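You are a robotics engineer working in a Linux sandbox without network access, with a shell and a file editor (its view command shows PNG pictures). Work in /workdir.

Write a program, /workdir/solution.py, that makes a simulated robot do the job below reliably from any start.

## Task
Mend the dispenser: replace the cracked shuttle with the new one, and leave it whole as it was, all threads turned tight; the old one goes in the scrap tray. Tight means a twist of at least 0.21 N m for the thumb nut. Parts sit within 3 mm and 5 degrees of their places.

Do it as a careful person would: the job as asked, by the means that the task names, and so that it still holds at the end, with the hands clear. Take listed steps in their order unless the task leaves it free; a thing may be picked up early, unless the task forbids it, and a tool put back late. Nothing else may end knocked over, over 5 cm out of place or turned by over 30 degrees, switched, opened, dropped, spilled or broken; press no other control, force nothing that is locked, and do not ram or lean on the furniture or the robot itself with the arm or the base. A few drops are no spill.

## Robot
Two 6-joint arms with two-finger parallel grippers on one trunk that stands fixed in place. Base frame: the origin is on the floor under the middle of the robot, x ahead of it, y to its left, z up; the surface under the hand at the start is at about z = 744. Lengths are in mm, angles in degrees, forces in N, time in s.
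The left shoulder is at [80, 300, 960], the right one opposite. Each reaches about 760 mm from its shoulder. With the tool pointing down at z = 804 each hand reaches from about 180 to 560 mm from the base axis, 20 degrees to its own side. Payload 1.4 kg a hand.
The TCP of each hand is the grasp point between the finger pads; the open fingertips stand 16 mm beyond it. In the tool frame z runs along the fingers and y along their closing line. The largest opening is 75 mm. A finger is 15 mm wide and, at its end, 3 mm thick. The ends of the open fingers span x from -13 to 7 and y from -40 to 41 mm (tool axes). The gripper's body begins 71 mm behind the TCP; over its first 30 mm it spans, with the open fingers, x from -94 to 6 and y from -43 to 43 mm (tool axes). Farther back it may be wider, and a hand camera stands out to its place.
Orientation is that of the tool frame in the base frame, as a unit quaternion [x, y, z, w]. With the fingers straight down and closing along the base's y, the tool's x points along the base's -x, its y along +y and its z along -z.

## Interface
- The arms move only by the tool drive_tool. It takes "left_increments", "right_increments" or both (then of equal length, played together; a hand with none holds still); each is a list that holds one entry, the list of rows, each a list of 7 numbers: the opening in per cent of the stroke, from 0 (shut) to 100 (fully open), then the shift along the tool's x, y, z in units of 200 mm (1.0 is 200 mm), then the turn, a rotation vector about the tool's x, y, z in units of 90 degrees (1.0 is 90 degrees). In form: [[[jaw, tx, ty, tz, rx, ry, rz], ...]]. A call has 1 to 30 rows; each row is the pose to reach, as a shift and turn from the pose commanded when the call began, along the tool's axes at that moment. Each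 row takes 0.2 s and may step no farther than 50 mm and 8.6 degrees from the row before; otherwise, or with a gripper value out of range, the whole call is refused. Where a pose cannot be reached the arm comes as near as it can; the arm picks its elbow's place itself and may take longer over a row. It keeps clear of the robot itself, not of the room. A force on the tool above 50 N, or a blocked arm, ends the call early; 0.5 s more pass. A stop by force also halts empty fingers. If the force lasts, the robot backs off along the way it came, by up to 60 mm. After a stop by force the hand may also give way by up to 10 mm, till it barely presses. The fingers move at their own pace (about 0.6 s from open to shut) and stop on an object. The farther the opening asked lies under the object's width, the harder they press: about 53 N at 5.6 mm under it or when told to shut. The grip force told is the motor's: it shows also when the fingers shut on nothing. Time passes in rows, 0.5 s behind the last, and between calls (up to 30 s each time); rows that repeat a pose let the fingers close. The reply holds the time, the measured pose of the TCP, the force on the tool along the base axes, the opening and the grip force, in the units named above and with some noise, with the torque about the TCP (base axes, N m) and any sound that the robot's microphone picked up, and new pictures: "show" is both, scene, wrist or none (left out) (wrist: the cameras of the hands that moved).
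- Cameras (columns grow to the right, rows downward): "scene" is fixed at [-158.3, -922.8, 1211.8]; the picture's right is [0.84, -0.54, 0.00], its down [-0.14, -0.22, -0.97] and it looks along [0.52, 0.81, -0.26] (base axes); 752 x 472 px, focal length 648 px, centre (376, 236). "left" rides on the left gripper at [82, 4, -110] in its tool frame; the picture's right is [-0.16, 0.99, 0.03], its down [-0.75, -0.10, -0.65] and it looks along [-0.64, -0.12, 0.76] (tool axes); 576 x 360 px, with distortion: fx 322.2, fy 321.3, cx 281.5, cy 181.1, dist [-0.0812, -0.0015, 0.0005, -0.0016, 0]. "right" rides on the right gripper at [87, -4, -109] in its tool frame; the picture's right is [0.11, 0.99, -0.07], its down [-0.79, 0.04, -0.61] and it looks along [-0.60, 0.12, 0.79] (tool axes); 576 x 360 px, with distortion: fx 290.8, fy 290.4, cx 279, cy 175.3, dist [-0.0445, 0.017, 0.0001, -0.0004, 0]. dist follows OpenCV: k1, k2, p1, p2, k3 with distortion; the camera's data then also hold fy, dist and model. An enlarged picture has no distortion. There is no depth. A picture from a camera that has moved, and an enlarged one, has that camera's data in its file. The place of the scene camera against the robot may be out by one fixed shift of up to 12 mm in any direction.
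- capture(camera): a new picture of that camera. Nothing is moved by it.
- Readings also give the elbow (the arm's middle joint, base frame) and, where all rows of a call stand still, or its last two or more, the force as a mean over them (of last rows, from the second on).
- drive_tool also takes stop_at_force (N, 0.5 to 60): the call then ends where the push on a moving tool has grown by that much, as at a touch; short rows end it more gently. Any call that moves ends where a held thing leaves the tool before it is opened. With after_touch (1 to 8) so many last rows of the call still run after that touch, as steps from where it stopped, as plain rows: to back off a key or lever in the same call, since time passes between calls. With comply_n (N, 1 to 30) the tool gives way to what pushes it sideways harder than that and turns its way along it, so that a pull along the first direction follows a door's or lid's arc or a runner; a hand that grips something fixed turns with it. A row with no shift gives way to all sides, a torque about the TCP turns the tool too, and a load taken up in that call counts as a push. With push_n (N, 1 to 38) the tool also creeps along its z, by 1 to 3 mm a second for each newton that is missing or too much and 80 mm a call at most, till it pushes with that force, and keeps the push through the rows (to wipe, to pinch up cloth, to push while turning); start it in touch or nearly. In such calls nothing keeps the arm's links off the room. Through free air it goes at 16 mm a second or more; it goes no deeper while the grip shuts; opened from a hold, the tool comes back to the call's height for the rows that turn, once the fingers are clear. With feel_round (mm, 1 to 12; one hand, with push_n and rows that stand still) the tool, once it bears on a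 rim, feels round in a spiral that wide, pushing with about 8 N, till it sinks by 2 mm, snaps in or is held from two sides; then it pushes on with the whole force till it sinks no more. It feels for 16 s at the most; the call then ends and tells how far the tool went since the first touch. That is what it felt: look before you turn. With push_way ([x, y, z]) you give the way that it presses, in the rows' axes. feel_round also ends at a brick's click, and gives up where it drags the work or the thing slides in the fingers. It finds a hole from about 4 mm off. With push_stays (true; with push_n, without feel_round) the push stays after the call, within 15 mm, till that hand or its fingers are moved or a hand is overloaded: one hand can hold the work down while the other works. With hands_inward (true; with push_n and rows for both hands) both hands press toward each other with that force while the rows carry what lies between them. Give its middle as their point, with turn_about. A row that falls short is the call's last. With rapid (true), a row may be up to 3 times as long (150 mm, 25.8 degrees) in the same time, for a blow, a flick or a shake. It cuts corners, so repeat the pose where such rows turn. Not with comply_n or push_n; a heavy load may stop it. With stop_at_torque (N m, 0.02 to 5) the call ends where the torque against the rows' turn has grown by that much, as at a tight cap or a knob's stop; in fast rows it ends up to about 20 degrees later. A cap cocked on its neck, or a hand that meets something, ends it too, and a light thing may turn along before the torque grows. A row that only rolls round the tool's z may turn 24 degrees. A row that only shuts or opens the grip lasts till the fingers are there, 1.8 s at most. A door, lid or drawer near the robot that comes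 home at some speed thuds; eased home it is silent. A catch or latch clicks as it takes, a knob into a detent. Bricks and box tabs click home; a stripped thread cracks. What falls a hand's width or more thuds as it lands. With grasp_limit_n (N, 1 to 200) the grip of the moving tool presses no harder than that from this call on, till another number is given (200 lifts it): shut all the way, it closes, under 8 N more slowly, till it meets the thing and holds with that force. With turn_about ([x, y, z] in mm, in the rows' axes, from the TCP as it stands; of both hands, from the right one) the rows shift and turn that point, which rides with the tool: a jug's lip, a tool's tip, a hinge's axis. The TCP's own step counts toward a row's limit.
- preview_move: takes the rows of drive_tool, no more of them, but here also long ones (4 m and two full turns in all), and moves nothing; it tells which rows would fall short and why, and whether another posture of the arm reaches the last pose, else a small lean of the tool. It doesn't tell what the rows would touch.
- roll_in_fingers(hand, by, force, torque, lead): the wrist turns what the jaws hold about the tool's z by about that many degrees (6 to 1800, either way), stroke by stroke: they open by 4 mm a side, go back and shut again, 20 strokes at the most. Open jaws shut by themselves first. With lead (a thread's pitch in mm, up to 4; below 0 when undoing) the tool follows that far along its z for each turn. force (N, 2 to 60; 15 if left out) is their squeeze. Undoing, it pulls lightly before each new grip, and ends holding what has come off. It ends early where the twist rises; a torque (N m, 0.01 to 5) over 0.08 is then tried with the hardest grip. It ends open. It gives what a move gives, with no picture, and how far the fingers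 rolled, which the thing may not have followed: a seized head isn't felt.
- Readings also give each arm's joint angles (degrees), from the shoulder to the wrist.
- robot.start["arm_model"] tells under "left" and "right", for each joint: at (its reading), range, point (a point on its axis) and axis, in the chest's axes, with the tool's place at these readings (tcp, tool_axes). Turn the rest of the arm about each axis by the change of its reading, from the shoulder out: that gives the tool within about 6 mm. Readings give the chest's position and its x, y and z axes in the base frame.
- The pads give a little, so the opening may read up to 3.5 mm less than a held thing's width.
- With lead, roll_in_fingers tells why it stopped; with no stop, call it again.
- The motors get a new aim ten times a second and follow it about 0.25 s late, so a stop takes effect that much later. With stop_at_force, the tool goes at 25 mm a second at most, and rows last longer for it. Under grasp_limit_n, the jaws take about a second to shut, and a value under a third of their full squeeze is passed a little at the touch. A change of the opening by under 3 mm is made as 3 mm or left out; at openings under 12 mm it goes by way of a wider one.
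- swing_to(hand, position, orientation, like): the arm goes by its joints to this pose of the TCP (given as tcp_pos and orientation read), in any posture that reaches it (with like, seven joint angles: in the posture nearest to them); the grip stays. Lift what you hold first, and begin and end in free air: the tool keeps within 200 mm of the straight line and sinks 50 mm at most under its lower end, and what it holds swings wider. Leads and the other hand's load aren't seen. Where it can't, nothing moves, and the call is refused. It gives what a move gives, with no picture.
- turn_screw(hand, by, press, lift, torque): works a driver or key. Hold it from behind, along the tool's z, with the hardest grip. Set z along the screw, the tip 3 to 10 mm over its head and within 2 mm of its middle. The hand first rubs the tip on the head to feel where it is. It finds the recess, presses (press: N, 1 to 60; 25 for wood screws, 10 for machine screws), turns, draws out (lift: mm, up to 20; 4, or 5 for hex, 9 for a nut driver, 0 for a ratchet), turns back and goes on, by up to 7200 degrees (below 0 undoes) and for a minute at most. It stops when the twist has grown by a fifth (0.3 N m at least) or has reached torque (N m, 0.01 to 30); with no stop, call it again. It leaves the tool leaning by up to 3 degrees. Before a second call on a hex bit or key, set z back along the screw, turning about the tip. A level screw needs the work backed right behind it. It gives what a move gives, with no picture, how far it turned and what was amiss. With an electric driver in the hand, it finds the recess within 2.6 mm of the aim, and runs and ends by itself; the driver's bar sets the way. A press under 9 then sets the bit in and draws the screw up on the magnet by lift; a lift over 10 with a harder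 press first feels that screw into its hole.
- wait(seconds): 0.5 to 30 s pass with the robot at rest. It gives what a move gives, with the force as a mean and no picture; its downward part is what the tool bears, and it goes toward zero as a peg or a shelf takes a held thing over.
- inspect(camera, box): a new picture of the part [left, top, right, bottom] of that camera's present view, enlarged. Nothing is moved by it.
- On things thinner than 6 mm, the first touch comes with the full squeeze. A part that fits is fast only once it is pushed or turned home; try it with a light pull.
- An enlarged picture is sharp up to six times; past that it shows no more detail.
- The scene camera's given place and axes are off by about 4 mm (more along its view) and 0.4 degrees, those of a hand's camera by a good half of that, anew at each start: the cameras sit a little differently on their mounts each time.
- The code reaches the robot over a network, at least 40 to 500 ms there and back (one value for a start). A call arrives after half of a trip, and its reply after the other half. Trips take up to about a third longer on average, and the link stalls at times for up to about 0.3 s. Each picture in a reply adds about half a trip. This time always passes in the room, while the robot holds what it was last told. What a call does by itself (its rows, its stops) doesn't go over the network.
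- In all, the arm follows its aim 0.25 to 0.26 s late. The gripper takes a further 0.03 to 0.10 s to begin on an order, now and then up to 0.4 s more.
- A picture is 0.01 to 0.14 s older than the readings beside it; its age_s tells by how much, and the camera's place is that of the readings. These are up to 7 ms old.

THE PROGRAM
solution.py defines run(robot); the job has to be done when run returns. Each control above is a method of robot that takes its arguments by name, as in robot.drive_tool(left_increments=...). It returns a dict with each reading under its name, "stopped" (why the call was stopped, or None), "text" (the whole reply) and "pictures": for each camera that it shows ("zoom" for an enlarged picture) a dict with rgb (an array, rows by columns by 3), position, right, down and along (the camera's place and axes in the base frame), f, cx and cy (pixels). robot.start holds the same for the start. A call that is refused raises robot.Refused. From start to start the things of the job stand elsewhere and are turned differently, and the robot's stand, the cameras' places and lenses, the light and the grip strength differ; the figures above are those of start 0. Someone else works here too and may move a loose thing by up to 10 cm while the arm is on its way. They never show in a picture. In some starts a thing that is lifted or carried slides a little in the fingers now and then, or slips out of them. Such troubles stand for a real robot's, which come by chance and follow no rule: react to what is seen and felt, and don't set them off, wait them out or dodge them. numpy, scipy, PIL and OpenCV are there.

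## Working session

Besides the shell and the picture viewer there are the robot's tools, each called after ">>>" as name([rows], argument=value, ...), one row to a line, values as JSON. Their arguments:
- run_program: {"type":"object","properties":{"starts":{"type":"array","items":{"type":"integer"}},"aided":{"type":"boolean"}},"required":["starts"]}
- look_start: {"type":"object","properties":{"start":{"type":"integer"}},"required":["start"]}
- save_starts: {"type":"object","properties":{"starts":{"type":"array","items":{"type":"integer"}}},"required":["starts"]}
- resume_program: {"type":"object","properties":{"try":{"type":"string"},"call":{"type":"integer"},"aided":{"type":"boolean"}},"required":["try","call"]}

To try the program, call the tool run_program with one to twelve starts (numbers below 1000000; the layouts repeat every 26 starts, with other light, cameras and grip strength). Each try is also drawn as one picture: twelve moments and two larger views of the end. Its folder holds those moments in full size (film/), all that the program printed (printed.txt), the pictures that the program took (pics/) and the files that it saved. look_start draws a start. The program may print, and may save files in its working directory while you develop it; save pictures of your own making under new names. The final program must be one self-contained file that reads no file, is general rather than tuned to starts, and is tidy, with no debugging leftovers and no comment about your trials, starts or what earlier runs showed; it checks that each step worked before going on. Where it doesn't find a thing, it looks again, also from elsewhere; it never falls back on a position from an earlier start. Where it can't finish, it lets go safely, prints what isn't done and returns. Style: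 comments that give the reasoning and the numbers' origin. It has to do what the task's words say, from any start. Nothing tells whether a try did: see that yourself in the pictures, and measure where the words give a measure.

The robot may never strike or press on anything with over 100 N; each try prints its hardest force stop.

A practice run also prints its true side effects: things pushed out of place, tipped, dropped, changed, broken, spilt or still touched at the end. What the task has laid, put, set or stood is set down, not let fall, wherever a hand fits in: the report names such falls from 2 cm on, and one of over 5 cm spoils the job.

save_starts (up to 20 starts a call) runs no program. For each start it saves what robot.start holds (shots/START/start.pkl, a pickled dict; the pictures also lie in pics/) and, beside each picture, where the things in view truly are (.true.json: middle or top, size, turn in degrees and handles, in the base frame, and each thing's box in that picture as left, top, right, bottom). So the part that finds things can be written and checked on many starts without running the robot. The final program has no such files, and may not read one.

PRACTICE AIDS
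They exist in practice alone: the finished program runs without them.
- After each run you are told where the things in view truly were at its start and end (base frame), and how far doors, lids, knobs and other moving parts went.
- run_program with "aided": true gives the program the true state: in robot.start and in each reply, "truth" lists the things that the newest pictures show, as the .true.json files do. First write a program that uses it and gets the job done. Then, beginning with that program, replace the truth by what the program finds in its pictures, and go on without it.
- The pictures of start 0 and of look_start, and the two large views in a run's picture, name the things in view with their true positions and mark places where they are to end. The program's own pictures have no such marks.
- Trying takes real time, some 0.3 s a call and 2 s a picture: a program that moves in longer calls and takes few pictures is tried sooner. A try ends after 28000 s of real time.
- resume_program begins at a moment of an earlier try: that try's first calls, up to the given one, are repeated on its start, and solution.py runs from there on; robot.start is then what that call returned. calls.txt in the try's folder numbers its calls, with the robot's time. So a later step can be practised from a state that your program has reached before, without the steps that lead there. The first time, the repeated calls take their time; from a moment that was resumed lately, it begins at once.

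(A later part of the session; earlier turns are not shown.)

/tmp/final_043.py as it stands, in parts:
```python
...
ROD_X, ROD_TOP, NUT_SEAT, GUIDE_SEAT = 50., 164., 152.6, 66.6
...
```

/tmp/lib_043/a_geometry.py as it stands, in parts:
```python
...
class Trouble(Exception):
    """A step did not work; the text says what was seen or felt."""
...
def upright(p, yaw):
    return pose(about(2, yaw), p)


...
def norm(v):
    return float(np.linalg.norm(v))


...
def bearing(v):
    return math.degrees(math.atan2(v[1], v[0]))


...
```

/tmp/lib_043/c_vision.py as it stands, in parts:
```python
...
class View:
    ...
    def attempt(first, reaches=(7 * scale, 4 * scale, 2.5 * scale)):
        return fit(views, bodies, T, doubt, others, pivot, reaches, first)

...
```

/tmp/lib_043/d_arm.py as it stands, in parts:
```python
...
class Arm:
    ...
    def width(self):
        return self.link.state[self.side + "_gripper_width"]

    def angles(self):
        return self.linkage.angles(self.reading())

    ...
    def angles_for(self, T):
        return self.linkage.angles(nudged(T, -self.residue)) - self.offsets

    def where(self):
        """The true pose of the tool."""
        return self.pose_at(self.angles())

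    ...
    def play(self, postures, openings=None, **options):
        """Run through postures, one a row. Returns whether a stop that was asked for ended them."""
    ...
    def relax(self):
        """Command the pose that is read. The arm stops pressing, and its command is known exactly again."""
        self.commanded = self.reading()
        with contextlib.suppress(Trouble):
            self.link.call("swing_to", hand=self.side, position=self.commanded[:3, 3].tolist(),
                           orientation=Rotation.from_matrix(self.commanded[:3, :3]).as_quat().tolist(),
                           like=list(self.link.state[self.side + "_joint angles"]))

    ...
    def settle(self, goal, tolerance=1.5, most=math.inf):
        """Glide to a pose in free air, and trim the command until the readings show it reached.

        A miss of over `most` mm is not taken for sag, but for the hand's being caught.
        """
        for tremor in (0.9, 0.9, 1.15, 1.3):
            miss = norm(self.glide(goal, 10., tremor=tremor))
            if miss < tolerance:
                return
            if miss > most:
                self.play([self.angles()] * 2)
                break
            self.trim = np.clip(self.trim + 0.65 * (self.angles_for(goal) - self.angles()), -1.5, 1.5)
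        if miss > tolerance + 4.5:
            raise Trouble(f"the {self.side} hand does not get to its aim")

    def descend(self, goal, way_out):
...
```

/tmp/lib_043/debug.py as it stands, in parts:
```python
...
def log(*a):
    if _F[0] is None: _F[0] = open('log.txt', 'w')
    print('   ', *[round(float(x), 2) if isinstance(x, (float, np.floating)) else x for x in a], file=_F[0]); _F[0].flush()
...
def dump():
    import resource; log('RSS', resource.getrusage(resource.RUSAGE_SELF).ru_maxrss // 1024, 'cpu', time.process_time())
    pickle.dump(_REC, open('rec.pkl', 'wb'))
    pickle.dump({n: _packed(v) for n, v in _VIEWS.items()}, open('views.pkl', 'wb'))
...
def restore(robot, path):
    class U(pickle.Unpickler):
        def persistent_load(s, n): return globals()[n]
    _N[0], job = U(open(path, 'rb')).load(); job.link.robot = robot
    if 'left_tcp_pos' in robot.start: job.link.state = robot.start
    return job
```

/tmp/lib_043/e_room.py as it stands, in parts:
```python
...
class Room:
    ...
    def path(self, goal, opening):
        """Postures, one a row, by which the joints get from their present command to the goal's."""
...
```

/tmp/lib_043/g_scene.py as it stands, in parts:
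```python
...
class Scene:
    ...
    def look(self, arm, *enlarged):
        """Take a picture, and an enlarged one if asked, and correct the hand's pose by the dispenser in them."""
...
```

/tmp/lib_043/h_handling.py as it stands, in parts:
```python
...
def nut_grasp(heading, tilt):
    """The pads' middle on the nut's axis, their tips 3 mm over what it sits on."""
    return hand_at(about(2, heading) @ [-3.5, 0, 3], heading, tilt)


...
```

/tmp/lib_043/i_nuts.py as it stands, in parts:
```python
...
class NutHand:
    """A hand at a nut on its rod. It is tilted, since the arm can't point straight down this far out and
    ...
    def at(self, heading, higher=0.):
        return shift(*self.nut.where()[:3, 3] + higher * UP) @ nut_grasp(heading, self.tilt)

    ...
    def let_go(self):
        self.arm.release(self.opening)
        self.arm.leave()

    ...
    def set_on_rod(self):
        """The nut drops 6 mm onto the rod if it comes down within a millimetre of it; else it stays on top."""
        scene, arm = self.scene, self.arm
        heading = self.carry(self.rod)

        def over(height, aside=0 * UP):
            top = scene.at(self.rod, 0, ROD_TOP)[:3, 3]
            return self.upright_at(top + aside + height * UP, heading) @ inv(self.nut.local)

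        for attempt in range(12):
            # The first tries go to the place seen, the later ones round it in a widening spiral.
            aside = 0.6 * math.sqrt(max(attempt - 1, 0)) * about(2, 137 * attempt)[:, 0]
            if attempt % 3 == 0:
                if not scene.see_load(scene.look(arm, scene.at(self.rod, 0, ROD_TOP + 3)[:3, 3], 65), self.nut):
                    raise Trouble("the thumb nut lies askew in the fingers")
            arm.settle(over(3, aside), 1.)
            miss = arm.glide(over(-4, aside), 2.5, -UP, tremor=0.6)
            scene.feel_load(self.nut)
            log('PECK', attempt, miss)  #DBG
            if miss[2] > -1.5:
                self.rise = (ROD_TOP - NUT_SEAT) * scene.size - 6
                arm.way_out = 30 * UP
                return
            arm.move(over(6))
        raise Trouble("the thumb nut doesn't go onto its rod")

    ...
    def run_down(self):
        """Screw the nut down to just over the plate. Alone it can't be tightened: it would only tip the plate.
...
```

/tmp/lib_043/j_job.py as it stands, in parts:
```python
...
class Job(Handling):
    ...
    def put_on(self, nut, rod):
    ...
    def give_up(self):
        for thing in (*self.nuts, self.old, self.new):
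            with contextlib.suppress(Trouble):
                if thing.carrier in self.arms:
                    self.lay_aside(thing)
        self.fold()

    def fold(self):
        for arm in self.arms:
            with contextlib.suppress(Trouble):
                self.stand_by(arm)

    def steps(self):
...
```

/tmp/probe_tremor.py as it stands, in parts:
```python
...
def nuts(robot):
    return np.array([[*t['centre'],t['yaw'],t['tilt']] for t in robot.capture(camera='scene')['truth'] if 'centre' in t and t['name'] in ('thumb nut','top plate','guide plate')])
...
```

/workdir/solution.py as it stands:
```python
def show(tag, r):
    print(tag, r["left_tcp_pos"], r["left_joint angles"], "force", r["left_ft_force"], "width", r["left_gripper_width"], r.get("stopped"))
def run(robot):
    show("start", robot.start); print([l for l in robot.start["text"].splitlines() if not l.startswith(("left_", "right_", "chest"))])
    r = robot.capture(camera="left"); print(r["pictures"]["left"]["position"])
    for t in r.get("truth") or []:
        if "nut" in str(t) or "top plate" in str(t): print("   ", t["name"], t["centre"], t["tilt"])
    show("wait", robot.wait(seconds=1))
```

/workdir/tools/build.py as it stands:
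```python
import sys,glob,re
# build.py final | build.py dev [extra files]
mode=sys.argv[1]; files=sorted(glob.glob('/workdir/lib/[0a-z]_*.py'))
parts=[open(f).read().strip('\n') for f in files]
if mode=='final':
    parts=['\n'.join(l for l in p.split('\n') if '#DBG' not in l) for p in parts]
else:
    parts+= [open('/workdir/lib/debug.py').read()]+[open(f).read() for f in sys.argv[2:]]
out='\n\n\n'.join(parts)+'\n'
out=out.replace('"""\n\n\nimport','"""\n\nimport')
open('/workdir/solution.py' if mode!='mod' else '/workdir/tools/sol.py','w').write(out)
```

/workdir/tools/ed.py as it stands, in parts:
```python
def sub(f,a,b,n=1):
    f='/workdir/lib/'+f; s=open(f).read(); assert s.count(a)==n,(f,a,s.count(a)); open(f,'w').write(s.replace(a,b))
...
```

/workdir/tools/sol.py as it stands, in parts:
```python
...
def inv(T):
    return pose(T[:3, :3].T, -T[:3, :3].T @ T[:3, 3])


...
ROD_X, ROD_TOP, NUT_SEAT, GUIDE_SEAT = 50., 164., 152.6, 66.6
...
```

>>> resume_program(try="043_start316", call=311, aided=true)

```text
start 316: the program ran to its end; ended at 768 s after 2 calls; force stops 0; side effects: mend nut is still touched; picture: runs/047_start316/film.png
truly, at the start (base frame, mm): dispenser base middle [466.0, 187.0, 820.0], turned -77.0 degrees; shuttle middle [391.0, -6.0, 751.0], turned 35.0 degrees; guide plate middle [471.0, 188.0, 809.0], turned -77.0 degrees; pink hopper cone middle [471.0, 188.0, 818.0], turned -77.0 degrees; hopper tube middle [471.0, 188.0, 849.0], turned -77.0 degrees; top plate middle [471.0, 188.0, 896.0], turned -77.0 degrees; thumb nut middle [459.0, 239.0, 901.0], turned -77.0 degrees; thumb nut middle [483.0, 138.0, 901.0], turned -77.0 degrees; cracked shuttle middle [474.0, 189.0, 803.0], turned -77.0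 degrees; scrap tray top [478.0, -242.0, 739.0], turned -105.0 degrees; scrap tray middle [478.0, -242.0, 749.0], turned -105.0 degrees; folded pink t-shirt middle [393.0, -677.0, 765.0], turned -94.0 degrees; folded pink t-shirt middle [397.0, -685.0, 745.0], turned -96.0 degrees; dispenser leaflet middle [764.0, -125.0, 874.0], turned -95.0 degrees; spinner leaflet middle [805.0, 314.0, 874.0], turned 85.0 degrees
truly, at the end (base frame, mm): dispenser base middle [458.0, 187.0, 820.0], turned -80.0 degrees; shuttle middle [467.0, 189.0, 803.0], turned -80.0 degrees; guide plate middle [464.0, 188.0, 809.0], turned -80.0 degrees; pink hopper cone middle [464.0, 187.0, 818.0], turned -80.0 degrees; hopper tube middle [464.0, 187.0, 849.0], turned -80.0 degrees; top plate middle [464.0, 188.0, 896.0], turned -79.0 degrees; thumb nut middle [455.0, 239.0, 902.0], turned -135.0 degrees; thumb nut middle [472.0, 158.0, 933.0], turned 74.0 degrees; cracked shuttle middle [480.0, -257.0, 755.0], turned -105.0 degrees; scrap tray top [478.0, -242.0, 739.0], turned -105.0 degrees; scrap tray middle [478.0, -242.0, 749.0], turned -105.0 degrees; spinner leaflet middle [805.0, 314.0, 874.0], turned 85.0 degrees; folded pink t-shirt middle [393.0, -677.0, 765.0], turned -94.0 degrees; dispenser leaflet middle [764.0, -125.0, 874.0], turned -95.0 degrees; folded pink t-shirt middle [397.0, -685.0, 745.0], turned -96.0 degrees
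start [468.5, 162.2, 953.8] [17.8, 26.2, 0.0, 78.0, 57.2, 79.8, -32.6] force [-6.8, 1.4, -2.3] width 24.1 None
['time_s: 766.2', "left joints allow a turn about the tool's z of: [80.0, -160.0]"]
[ 400.3  251.  1026.4]
    top plate [464.0, 188.0, 896.0] 0
    thumb nut [455.0, 239.0, 902.0] 0
    thumb nut [472.0, 158.0, 933.0] 3
wait [469.0, 162.7, 954.2] [17.7, 26.3, 0.0, 77.8, 57.2, 79.8, -32.6] force [-2.0, 1.0, -1.5] width 24.1 None
```

>>> resume_program(try="043_start316", call=312, aided=true)

```text
start 316: the program ran to its end; ended at 770 s after 2 calls; force stops 0; side effects: mend nut is still touched; picture: runs/048_start316/film.png
truly, at the start (base frame, mm): dispenser base middle [466.0, 187.0, 820.0], turned -77.0 degrees; shuttle middle [391.0, -6.0, 751.0], turned 35.0 degrees; guide plate middle [471.0, 188.0, 809.0], turned -77.0 degrees; pink hopper cone middle [471.0, 188.0, 818.0], turned -77.0 degrees; hopper tube middle [471.0, 188.0, 849.0], turned -77.0 degrees; top plate middle [471.0, 188.0, 896.0], turned -77.0 degrees; thumb nut middle [459.0, 239.0, 901.0], turned -77.0 degrees; thumb nut middle [483.0, 138.0, 901.0], turned -77.0 degrees; cracked shuttle middle [474.0, 189.0, 803.0], turned -77.0 degrees; scrap tray top [478.0, -242.0, 739.0], turned -105.0 degrees; scrap tray middle [478.0, -242.0, 749.0], turned -105.0 degrees; folded pink t-shirt middle [393.0, -677.0, 765.0], turned -94.0 degrees; folded pink t-shirt middle [397.0, -685.0, 745.0], turned -96.0 degrees; dispenser leaflet middle [764.0, -125.0, 874.0], turned -95.0 degrees; spinner leaflet middle [805.0, 314.0, 874.0], turned 85.0 degrees
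truly, at the end (base frame, mm): dispenser base middle [458.0, 187.0, 820.0], turned -80.0 degrees; shuttle middle [467.0, 189.0, 803.0], turned -80.0 degrees; guide plate middle [464.0, 188.0, 809.0], turned -80.0 degrees; pink hopper cone middle [464.0, 187.0, 818.0], turned -80.0 degrees; hopper tube middle [464.0, 187.0, 849.0], turned -80.0 degrees; top plate middle [464.0, 188.0, 896.0], turned -79.0 degrees; thumb nut middle [455.0, 239.0, 902.0], turned -135.0 degrees; thumb nut middle [471.0, 159.0, 931.0], turned 74.0 degrees; cracked shuttle middle [480.0, -257.0, 755.0], turned -105.0 degrees; scrap tray top [478.0, -242.0, 739.0], turned -105.0 degrees; scrap tray middle [478.0, -242.0, 749.0], turned -105.0 degrees; spinner leaflet middle [805.0, 314.0, 874.0], turned 85.0 degrees; folded pink t-shirt middle [393.0, -677.0, 765.0], turned -94.0 degrees; dispenser leaflet middle [764.0, -125.0, 874.0], turned -95.0 degrees; folded pink t-shirt middle [397.0, -685.0, 745.0], turned -96.0 degrees
start [468.1, 162.8, 951.9] [17.8, 26.3, 0.0, 78.3, 56.9, 79.8, -32.6] force [0.9, -0.9, 1.4] width 24.1 None
['time_s: 767.4', "left joints allow a turn about the tool's z of: [80.0, -160.0]"]
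[ 399.6  250.9 1024.5]
    top plate [464.0, 188.0, 896.0] 0
    thumb nut [455.0, 239.0, 902.0] 0
    thumb nut [471.0, 159.0, 931.0] 2
wait [468.1, 162.8, 951.9] [17.8, 26.3, 0.0, 78.3, 56.9, 79.8, -32.6] force [1.1, -0.5, 0.5] width 24.1 None
```

```bash
cd /workdir; python3 - <<'E'
import sys; sys.path.insert(0,'tools')
from ed import sub
sub('lib/d_arm.py','''            if miss > most:
                self.play([self.angles()] * 2)
                break
            self.trim = np.clip(self.trim + 0.65 * (self.angles_for(goal) - self.angles()), -1.5, 1.5)
        if miss > tolerance + 4.5:
''','''            if miss > most:
                break
            self.trim = np.clip(self.trim + 0.65 * (self.angles_for(goal) - self.angles()), -1.5, 1.5)
        if miss > tolerance + 4.5:
            self.trim = np.zeros(6)  # it has grown against a hindrance, and would spoil the moves that follow
            self.play([self.angles()] * 2)
''',1)
sub('lib/i_nuts.py','''                    raise Trouble("the thumb nut lies askew in the fingers")
            arm.settle(over(3, aside), 1.)
''','''                    raise Trouble("the thumb nut lies askew in the fingers")
            # A nut that has slid down in the fingers may be on the rod already, and the thread then holds it.
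            gap = (arm.where() - over(0))[:3, 3]
            if norm(gap[:2]) > 3 or gap[2] > -4:
                arm.settle(over(3, aside), 1.)
''',1)
E
sed -n '/def set_on_rod/,/def screw/p' lib/i_nuts.py; python3 tools/build.py mod; cat tools/track.py | head -5
```

```text
    def set_on_rod(self):
        """The nut drops 6 mm onto the rod if it comes down within a millimetre of it; else it stays on top."""
        scene, arm = self.scene, self.arm
        heading = self.carry(self.rod)

        def over(height, aside=0 * UP):
            top = scene.at(self.rod, 0, ROD_TOP)[:3, 3]
            return self.upright_at(top + aside + height * UP, heading) @ inv(self.nut.local)

        for attempt in range(12):
            # The first tries go to the place seen, the later ones round it in a widening spiral.
            aside = 0.6 * math.sqrt(max(attempt - 1, 0)) * about(2, 137 * attempt)[:, 0]
            if attempt % 3 == 0:
                if not scene.see_load(scene.look(arm, scene.at(self.rod, 0, ROD_TOP + 3)[:3, 3], 65), self.nut):
                    raise Trouble("the thumb nut lies askew in the fingers")
            arm.settle(over(3, aside), 1.)
            miss = arm.glide(over(-4, aside), 2.5, -UP, tremor=0.6)
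            scene.feel_load(self.nut)
            log('PECK', attempt, miss)  #DBG
            if miss[2] > -1.5:
                self.rise = (ROD_TOP - NUT_SEAT) * scene.size - 6
                arm.way_out = 30 * UP
                return
            arm.move(over(6))
        raise Trouble("the thumb nut doesn't go onto its rod")

    def screw(self, way):
import pickle,sys,numpy as np
run,name=sys.argv[1:3]; lo,hi=(map(int,sys.argv[3:5]) if len(sys.argv)>3 else (0,9999))
rec=pickle.load(open(f'/workdir/runs/{run}/rec.pkl','rb')); last=None
for i,(c,a,r) in enumerate(rec):
    if not lo<=i+1<=hi or c not in('capture','inspect'): continueTraceback (most recent call last):
  File "<stdin>", line 3, in <module>
  File "/workdir/tools/ed.py", line 2, in sub
    f='/workdir/lib/'+f; s=open(f).read(); assert s.count(a)==n,(f,a,s.count(a)); open(f,'w').write(s.replace(a,b))
                           ~~~~^^^
FileNotFoundError: [Errno 2] No such file or directory: '/workdir/lib/lib/d_arm.py'
```

```bash
cd /workdir; python3 - <<'E'
import sys; sys.path.insert(0,'tools')
from ed import sub
sub('d_arm.py','''            if miss > most:
                self.play([self.angles()] * 2)
                break
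            self.trim = np.clip(self.trim + 0.65 * (self.angles_for(goal) - self.angles()), -1.5, 1.5)
        if miss > tolerance + 4.5:
''','''            if miss > most:
                break
            self.trim = np.clip(self.trim + 0.65 * (self.angles_for(goal) - self.angles()), -1.5, 1.5)
        if miss > tolerance + 4.5:
            self.trim = np.zeros(6)  # it has grown against a hindrance, and would spoil the moves that follow
            self.play([self.angles()] * 2)
''',1)
sub('i_nuts.py','''                    raise Trouble("the thumb nut lies askew in the fingers")
            arm.settle(over(3, aside), 1.)
''','''                    raise Trouble("the thumb nut lies askew in the fingers")
            # A nut that has slid down in the fingers may be on the rod already, and the thread then holds it.
            gap = (self.nut.where() - scene.at(self.rod, 0, ROD_TOP))[:3, 3]
            log('OVER ROD', gap)  #DBG
            if norm(gap[:2]) > 4 or gap[2] > -3.5:
                arm.settle(over(3, aside), 1.)
''',1)
E
python3 tools/build.py mod; python3 tools/build.py final; awk 'length>120' solution.py; diff /tmp/final_043.py solution.py; cat lib/debug.py | head -70; ls tools
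```

```text
784d783
<                 self.play([self.angles()] * 2)
787a787,788
>             self.trim = np.zeros(6)  # it has grown against a hindrance, and would spoil the moves that follow
>             self.play([self.angles()] * 2)
1990c1991,1994
<             arm.settle(over(3, aside), 1.)
---
>             # A nut that has slid down in the fingers may be on the rod already, and the thread then holds it.
>             gap = (self.nut.where() - scene.at(self.rod, 0, ROD_TOP))[:3, 3]
>             if norm(gap[:2]) > 4 or gap[2] > -3.5:
>                 arm.settle(over(3, aside), 1.)
import pickle, time, io, traceback
np.set_printoptions(precision=2, suppress=True, linewidth=220)
_F = [None]; _N = [0]; _T0 = time.time()
def log(*a):
    if _F[0] is None: _F[0] = open('log.txt', 'w')
    print('   ', *[round(float(x), 2) if isinstance(x, (float, np.floating)) else x for x in a], file=_F[0]); _F[0].flush()
_REC = []
def record(control, arguments, reply):
    _N[0] += 1
    _REC.append((control, arguments, {k: v for k, v in reply.items() if k != 'pictures'}))
    if control in ('capture', 'inspect'):
        log(f"\b\b\b\b#{_N[0]} {control[:3]} {arguments['camera']}".replace('\b', '')); return
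    side = 'right' if 'right_increments' in arguments or arguments.get('hand') == 'right' else 'left'
    a = ' '.join(f"{k}={v}" if 'incr' not in k else f"{len(v[0])}r" for k, v in arguments.items() if k not in ('position', 'orientation', 'hand'))
    extra = ' | '.join(l for l in reply['text'].split('\n') if not l.startswith(('left_', 'right_', 'chest', 'head', 'time')) and 'joints allow' not in l)
    g = lambda k: str(reply.get(side + '_' + k, '')).replace(' ', '')
    log(f"#{_N[0]} {control[:5]} {side[0].upper()} {a} t{reply['time_s']} p{g('tcp_pos')} F{g('mean force') or g('ft_force')} M{g('ft_torque')} w{g('gripper_width')} g{g('grip_force')} {extra}")
_VIEWS = {}
import sys as _sys
def _packed(v): return v if isinstance(v, dict) else {a: (cv2.imencode('.png', b)[1] if a in ('rgb', 'clear') else b) for a, b in v.__dict__.items() if a not in ('tone', 'edges')}
def keep_view(view):
    for n in _VIEWS:
        if _sys.getrefcount(_VIEWS[n]) <= 2: _VIEWS[n] = _packed(_VIEWS[n])
    _VIEWS[_N[0]] = view
def dump():
    import resource; log('RSS', resource.getrusage(resource.RUSAGE_SELF).ru_maxrss // 1024, 'cpu', time.process_time())
    pickle.dump(_REC, open('rec.pkl', 'wb'))
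    pickle.dump({n: _packed(v) for n, v in _VIEWS.items()}, open('views.pkl', 'wb'))
def overlay(name, view, bodies, others=(), zoom=2):
    im = cv2.resize(view.rgb, None, fx=zoom, fy=zoom, interpolation=cv2.INTER_CUBIC)
    if bodies:
        for u, v in outline(view, bodies, others, 2.)[1]:
            x, y = int((u + .5) * zoom), int((v + .5) * zoom); im[y, x - 1:x + 1] = (0, 255, 0)
    cv2.imwrite(f'o{_N[0]:04d}_{name}.jpg', im[::-1, ::-1, ::-1], [cv2.IMWRITE_JPEG_QUALITY, 88])
def truth_pose(th):
    d = {t['name']: t for t in th if 'centre' in t}; b = d['dispenser base']
    k = (sum(b['size']) + d['top plate']['size'][0]) / (134 + 163 + 164 + 126)
    c = d['top plate']['centre']
    return upright([c[0], c[1], b['foot_top_z'][0]], b['yaw']), k
def truly(link, *names):
    if 'truth' in link.start:
        r = link.call('capture', camera='scene')
        log('TRUTH', [(t['name'], t['centre'], t['yaw'], t['tilt']) for t in r['truth'] if t['name'] in names and 'centre' in t])

def checkpoint(job, name):
    link = job.link; robot, start, state = link.robot, link.start, link.state
    link.robot = None; link.state = {k: v for k, v in state.items() if k != 'pictures'}
    class P(pickle.Pickler):
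        def persistent_id(s, o): return o.__name__ if isinstance(o, type) and globals().get(o.__name__) is o and o.__module__ == Link.__module__ else None
    with open(f'ck_{name}.pkl', 'wb') as f: P(f).dump((_N[0], job))
    link.robot, link.state = robot, state; log('CHECKPOINT', name, 'call', _N[0], 'real', time.time() - _T0)
def restore(robot, path):
    class U(pickle.Unpickler):
        def persistent_load(s, n): return globals()[n]
    _N[0], job = U(open(path, 'rb')).load(); job.link.robot = robot
    if 'left_tcp_pos' in robot.start: job.link.state = robot.start
    return job
a1.py
a2.py
a3.py
a4.py
ak.py
brief.py
build.py
build_exp.sh
ck.py
drift.py
ds010.py
ed.py
ends.py
fric.py
gap.py
geo2.py
geo3.py
geo4.py
geom.py
held.py
home.py
ident.py
intray.py
joints.py
jumps.py
lay.py
lg.sh
lies.py
mock.py
mont.py
near.py
nutlog.py
seesaw.py
show.py
side.py
sol.py
st.sh
stress.py
teal.py
tr.sh
track.py
tray.py
truth.py
wr.py
```

```bash
cd /workdir; ls runs/044_start316/*.pkl; cat > src/dev316.py <<'E'
def run(robot):
    try:
        job = restore(robot, '/workdir/runs/044_start316/ck_6.pkl')
        for arm in job.arms:
            arm.relax(); arm.way_out = None; arm.trim = np.zeros(6); arm.opening = arm.width()
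        arm, nut = job.arms[0], job.nuts[1]
        arm.opening = 0
        g = nut_grasp(bearing(arm.where()[:3, 1]) - 90, 25)
        nut.carrier, nut.local = arm, inv(inv(upright((0, 0, 0), bearing(g[:3, 1]))) @ g)
        job.look(arm)
        first = [True]
        def step():
            if first.pop() if first else False:
                hand = NutHand(job, nut, ROD_X); hand.set_on_rod(); hand.run_down(); hand.let_go()
            else:
                job.put_on(nut, ROD_X)
        for name, s in [('second nut', step)] + job.steps()[8:]:
            log('STEP', name)
            if not job.attempt(name, s):
                job.give_up(); print('Not done', name); return
        job.fold(); print('Done')
    except Exception:
        log(traceback.format_exc()); print('crash', traceback.format_exc()[-600:])
    finally: dump()
E
echo > /tmp/empty.py; python3 tools/build.py dev src/dev316.py /tmp/empty.py; tail -5 solution.py
```

```text
runs/044_start316/ck_0.pkl
runs/044_start316/ck_1.pkl
runs/044_start316/ck_2.pkl
runs/044_start316/ck_3.pkl
runs/044_start316/ck_4.pkl
runs/044_start316/ck_5.pkl
runs/044_start316/ck_6.pkl
runs/044_start316/ck_7.pkl
runs/044_start316/ck_8.pkl
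runs/044_start316/ck_9.pkl
runs/044_start316/rec.pkl
runs/044_start316/views.pkl
```

>>> resume_program(try="043_start316", call=302, aided=true)

```text
start 316: the program ran to its end; ended at 1048 s after 134 calls; force stops 0; side effects: none; picture: runs/049_start316/film.png
truly, at the start (base frame, mm): dispenser base middle [466.0, 187.0, 820.0], turned -77.0 degrees; shuttle middle [391.0, -6.0, 751.0], turned 35.0 degrees; guide plate middle [471.0, 188.0, 809.0], turned -77.0 degrees; pink hopper cone middle [471.0, 188.0, 818.0], turned -77.0 degrees; hopper tube middle [471.0, 188.0, 849.0], turned -77.0 degrees; top plate middle [471.0, 188.0, 896.0], turned -77.0 degrees; thumb nut middle [459.0, 239.0, 901.0], turned -77.0 degrees; thumb nut middle [483.0, 138.0, 901.0], turned -77.0 degrees; cracked shuttle middle [474.0, 189.0, 803.0], turned -77.0 degrees; scrap tray top [478.0, -242.0, 739.0], turned -105.0 degrees; scrap tray middle [478.0, -242.0, 749.0], turned -105.0 degrees; folded pink t-shirt middle [393.0, -677.0, 765.0], turned -94.0 degrees; folded pink t-shirt middle [397.0, -685.0, 745.0], turned -96.0 degrees; dispenser leaflet middle [764.0, -125.0, 874.0], turned -95.0 degrees; spinner leaflet middle [805.0, 314.0, 874.0], turned 85.0 degrees
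truly, at the end (base frame, mm): dispenser base middle [466.0, 182.0, 820.0], turned -74.0 degrees; shuttle middle [475.0, 185.0, 803.0], turned -75.0 degrees; guide plate middle [472.0, 184.0, 809.0], turned -74.0 degrees; pink hopper cone middle [473.0, 184.0, 818.0], turned -74.0 degrees; hopper tube middle [473.0, 184.0, 849.0], turned -74.0 degrees; top plate middle [472.0, 184.0, 896.0], turned -74.0 degrees; thumb nut middle [457.0, 233.0, 901.0], turned -12.0 degrees; thumb nut middle [486.0, 134.0, 901.0], turned -89.0 degrees; cracked shuttle middle [480.0, -257.0, 755.0], turned -105.0 degrees; scrap tray top [478.0, -242.0, 739.0], turned -105.0 degrees; scrap tray middle [478.0, -242.0, 749.0], turned -105.0 degrees; folded pink t-shirt middle [393.0, -677.0, 765.0], turned -94.0 degrees; folded pink t-shirt middle [397.0, -685.0, 745.0], turned -96.0 degrees
Done
```

```bash
cd /workdir; head -70 runs/049_start316/log.txt | cut -c1-190; python3 tools/track.py 049_start316 "top plate" | head -30
```

```text
    #298 swing L like=[18.7, 28.0, 0.0, 81.8, 48.8, 77.5, -31.4] t752.8 p[480.2,143.9,928.7] F[2.6,-0.2,0.5] M[0.05,-0.13,0.0] w24.1 g60.2 
    #299 swing R like=[-24.9, -13.4, 0.0, 105.8, 77.6, 90.1, 0.2] t753.7 p[245.3,-386.6,1022.4] F[-0.2,-0.3,0.5] M[-0.01,0.0,0.0] w51.3 g0.1 
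    #300 cap left
    look left 0.87 res [ 1.18 -1.71 -0.85  0.43  0.21 -0.31] moved [1.44 0.31]
    STEP second nut
    NUTHAND left 25 -100.58 59.42
    #301 drive L 6r rapid=True t756.3 p[480.4,144.0,928.6] F[-1.4,0.6,0.2] M[0.19,-0.24,0.0] w24.1 g60.2 
      glide miss [ 1.33 -2.43  0.9  -0.88 -0.21  0.2 ]
    #302 drive L 6r rapid=True t758.3 p[479.5,141.9,929.0] F[4.9,-1.0,0.1] M[0.11,0.0,-0.08] w24.1 g60.1 
      glide miss [ 2.21 -0.32  0.5  -0.6  -0.25 -0.02]
    #303 drive L 7r rapid=True t760.4 p[480.4,144.0,928.9] F[-0.3,0.8,0.5] M[0.16,-0.22,0.01] w24.1 g59.2 
      glide miss [ 1.33 -2.43  0.59 -0.26 -0.26  0.19]
    #304 drive L 8r rapid=True t762.8 p[480.0,143.1,928.7] F[-2.8,0.3,0.2] M[0.17,-0.26,-0.02] w24.1 g59.9 
      glide miss [ 1.72 -1.52  0.79 -0.26 -0.44 -0.2 ]
    #305 cap left
    #306 ins left
    look left 0.85 res [ 1.19 -1.05 -0.98  0.36  0.2  -0.36] moved [1.22 0.36]
    refine thumb nut 0.86 [-0.14 -2.6  -8.26 -0.1   0.    0.  ]
    OVER ROD [-0.37  0.17 -5.24]
    #307 drive L 7r rapid=True t766.5 p[479.7,142.5,928.4] F[-3.6,2.2,-0.6] M[0.04,0.02,0.01] w24.1 g59.6 
      glide miss [ 0.52  0.49  1.5   0.14 -0.23 -0.35]
    PECK 0 [0.52 0.49 1.5 ]
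    #308 drive L 18r rapid=True t771.3 p[484.6,142.0,919.5] F[-7.3,1.6,-0.5] M[0.08,0.37,0.08] w24.5 g60.0 
      twist 0.12
    #309 drive L 20r rapid=True t776.5 p[485.1,141.2,919.1] F[-8.4,1.7,-0.6] M[0.13,0.45,0.11] w24.5 g60.1 
      twist 0.15
    #310 drive L 20r rapid=True t781.7 p[484.8,141.1,918.3] F[-7.2,2.5,0.8] M[0.01,0.31,0.13] w24.5 g60.8 
      twist 0.16
    #311 drive L 20r rapid=True t787.4 p[485.1,140.8,918.1] F[3.3,-0.6,0.9] M[-0.01,0.22,0.11] w24.8 g60.0 
      twist 0.1
    #312 drive L 20r rapid=True t792.5 p[484.9,139.2,918.0] F[-8.2,2.7,0.7] M[0.03,0.47,0.07] w24.5 g60.6 
      twist 0.09
    #313 cap left
    look left 0.85 res [ 0.68  1.05 -0.26  0.36 -0.66 -1.3 ] moved [3.26 1.3 ]
    refine thumb nut 0.97 [-0.05 -0.17  0.96  0.28 -0.12 -0.  ]
    RISE 4.81
    #314 drive L 20r rapid=True t798.4 p[485.8,141.5,917.6] F[-12.2,4.0,-0.1] M[-0.04,-0.6,0.04] w24.5 g59.9 
      twist 0.13
    #315 drive L 20r rapid=True t803.6 p[486.0,141.9,916.9] F[-10.2,1.9,0.9] M[0.04,-0.08,0.05] w24.5 g60.2 
      twist 0.13
    #316 drive L 20r rapid=True t808.8 p[486.5,140.9,916.1] F[-11.2,1.6,-0.5] M[0.06,-0.11,0.1] w24.5 g60.0 
      twist 0.17
    #317 drive L 20r rapid=True t813.9 p[486.4,140.2,916.3] F[-8.8,1.9,-0.3] M[0.19,0.09,0.11] w24.8 g60.4 
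      twist 0.16
    #318 drive L 20r rapid=True t819.1 p[486.9,139.9,916.3] F[-9.4,1.7,-0.8] M[0.14,0.15,0.08] w24.8 g60.0 
      twist 0.13
    #319 cap left
    look left 0.92 res [-0.86 -0.79 -0.43  0.56 -0.61  0.  ] moved [2.87 2.73]
    refine thumb nut 0.96 [-0.07 -0.24 -0.06  0.4  -0.16 -0.  ]
    RISE 2.76
    #320 drive L 18r rapid=True t824.5 p[487.5,138.7,915.0] F[-10.1,1.9,-1.0] M[0.2,-0.57,0.04] w24.5 g60.1 
      twist 0.08
    #321 drive L 18r rapid=True t829.2 p[487.5,137.3,914.8] F[-7.8,0.5,0.5] M[0.16,0.27,0.12] w24.5 g59.8 
      twist 0.14
    #322 drive L 18r rapid=True t834.0 p[488.0,138.0,914.1] F[-9.8,1.3,-0.7] M[0.23,-0.14,0.1] w24.5 g60.5 
      twist 0.13
    #323 cap left
    #324 ins left
    look left 0.93 res [-1.79 -0.49 -0.64  0.42 -0.36 -0.5 ] moved [0.93 0.5 ]
    refine thumb nut 0.95 [-0.05 -0.5  -0.1   0.3   0.08  0.  ]
    RISE 1.5
    #325 drive L 20r rapid=True t840.3 p[488.3,136.3,913.8] F[-10.0,1.0,-0.5] M[0.11,-0.14,0.05] w24.5 g59.8 
      twist 0.07
    #326 drive L 20r rapid=True t845.5 p[488.6,135.4,914.0] F[-6.8,1.0,0.6] M[0.18,0.27,0.12] w24.1 g59.6 
      twist 0.13
    #327 drive L 2r rapid=True t846.8 p[487.8,134.5,912.8] F[2.2,-0.2,0.1] M[-0.02,0.0,-0.01] w43.2 g0.0 
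    #328 drive L 3r rapid=True t848.2 p[491.7,131.4,943.7] F[-5.2,2.2,-2.1] M[-0.02,-0.07,-0.01] w43.2 g0.2 
    STEP turning the dispenser back
    STEP tightening the nuts
    NUTHAND left 25 -88.89 71.11
3 (471, 189, 896, -76, 0)
16 (471, 188, 896, -76, 0)
22 (472, 186, 896, -74, 0)
26 (472, 185, 896, -74, 0)
33 (472, 183, 896, -73, 0)
69 (473, 183, 896, -73, 0)
81 (472, 184, 896, -74, 0)
88 (473, 184, 896, -73, 0)
```

```bash
cd /workdir; sed -i 's/if norm(gap\[:2\]) > 4 or gap\[2\] > -3.5:/if True:/' solution.py; grep -n "if True:" solution.py
```

```text
2016:            if True:
```

>>> resume_program(try="043_start316", call=302, aided=true)

```text
start 316: the program ran to its end; ended at 1058 s after 137 calls; force stops 0; side effects: none; picture: runs/050_start316/film.png
truly, at the start (base frame, mm): dispenser base middle [466.0, 187.0, 820.0], turned -77.0 degrees; shuttle middle [391.0, -6.0, 751.0], turned 35.0 degrees; guide plate middle [471.0, 188.0, 809.0], turned -77.0 degrees; pink hopper cone middle [471.0, 188.0, 818.0], turned -77.0 degrees; hopper tube middle [471.0, 188.0, 849.0], turned -77.0 degrees; top plate middle [471.0, 188.0, 896.0], turned -77.0 degrees; thumb nut middle [459.0, 239.0, 901.0], turned -77.0 degrees; thumb nut middle [483.0, 138.0, 901.0], turned -77.0 degrees; cracked shuttle middle [474.0, 189.0, 803.0], turned -77.0 degrees; scrap tray top [478.0, -242.0, 739.0], turned -105.0 degrees; scrap tray middle [478.0, -242.0, 749.0], turned -105.0 degrees; folded pink t-shirt middle [393.0, -677.0, 765.0], turned -94.0 degrees; folded pink t-shirt middle [397.0, -685.0, 745.0], turned -96.0 degrees; dispenser leaflet middle [764.0, -125.0, 874.0], turned -95.0 degrees; spinner leaflet middle [805.0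, 314.0, 874.0], turned 85.0 degrees
truly, at the end (base frame, mm): dispenser base middle [460.0, 189.0, 820.0], turned -78.0 degrees; shuttle middle [469.0, 191.0, 803.0], turned -79.0 degrees; guide plate middle [466.0, 191.0, 809.0], turned -78.0 degrees; pink hopper cone middle [466.0, 191.0, 818.0], turned -79.0 degrees; hopper tube middle [466.0, 190.0, 849.0], turned -78.0 degrees; top plate middle [465.0, 191.0, 896.0], turned -78.0 degrees; thumb nut middle [455.0, 241.0, 901.0], turned -12.0 degrees; thumb nut middle [476.0, 140.0, 901.0], turned -93.0 degrees; cracked shuttle middle [480.0, -257.0, 755.0], turned -105.0 degrees; scrap tray top [478.0, -242.0, 739.0], turned -105.0 degrees; scrap tray middle [478.0, -242.0, 749.0], turned -105.0 degrees; folded pink t-shirt middle [393.0, -677.0, 765.0], turned -94.0 degrees; folded pink t-shirt middle [397.0, -685.0, 745.0], turned -96.0 degrees
Trouble in second nut: the left hand does not get to its aim.
Done
```

```bash
cd /workdir; python3 tools/build.py final; awk 'length>120' solution.py; grep -n "DBG\|log(\|overlay\|truth\|pickle\|open(" solution.py; cp solution.py /tmp/final_051.py; rm -rf /tmp/lib_051; cp -r lib /tmp/lib_051; md5sum solution.py
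```

```text
697f3722ce49ccd16bf6181f9eefc492  solution.py
```

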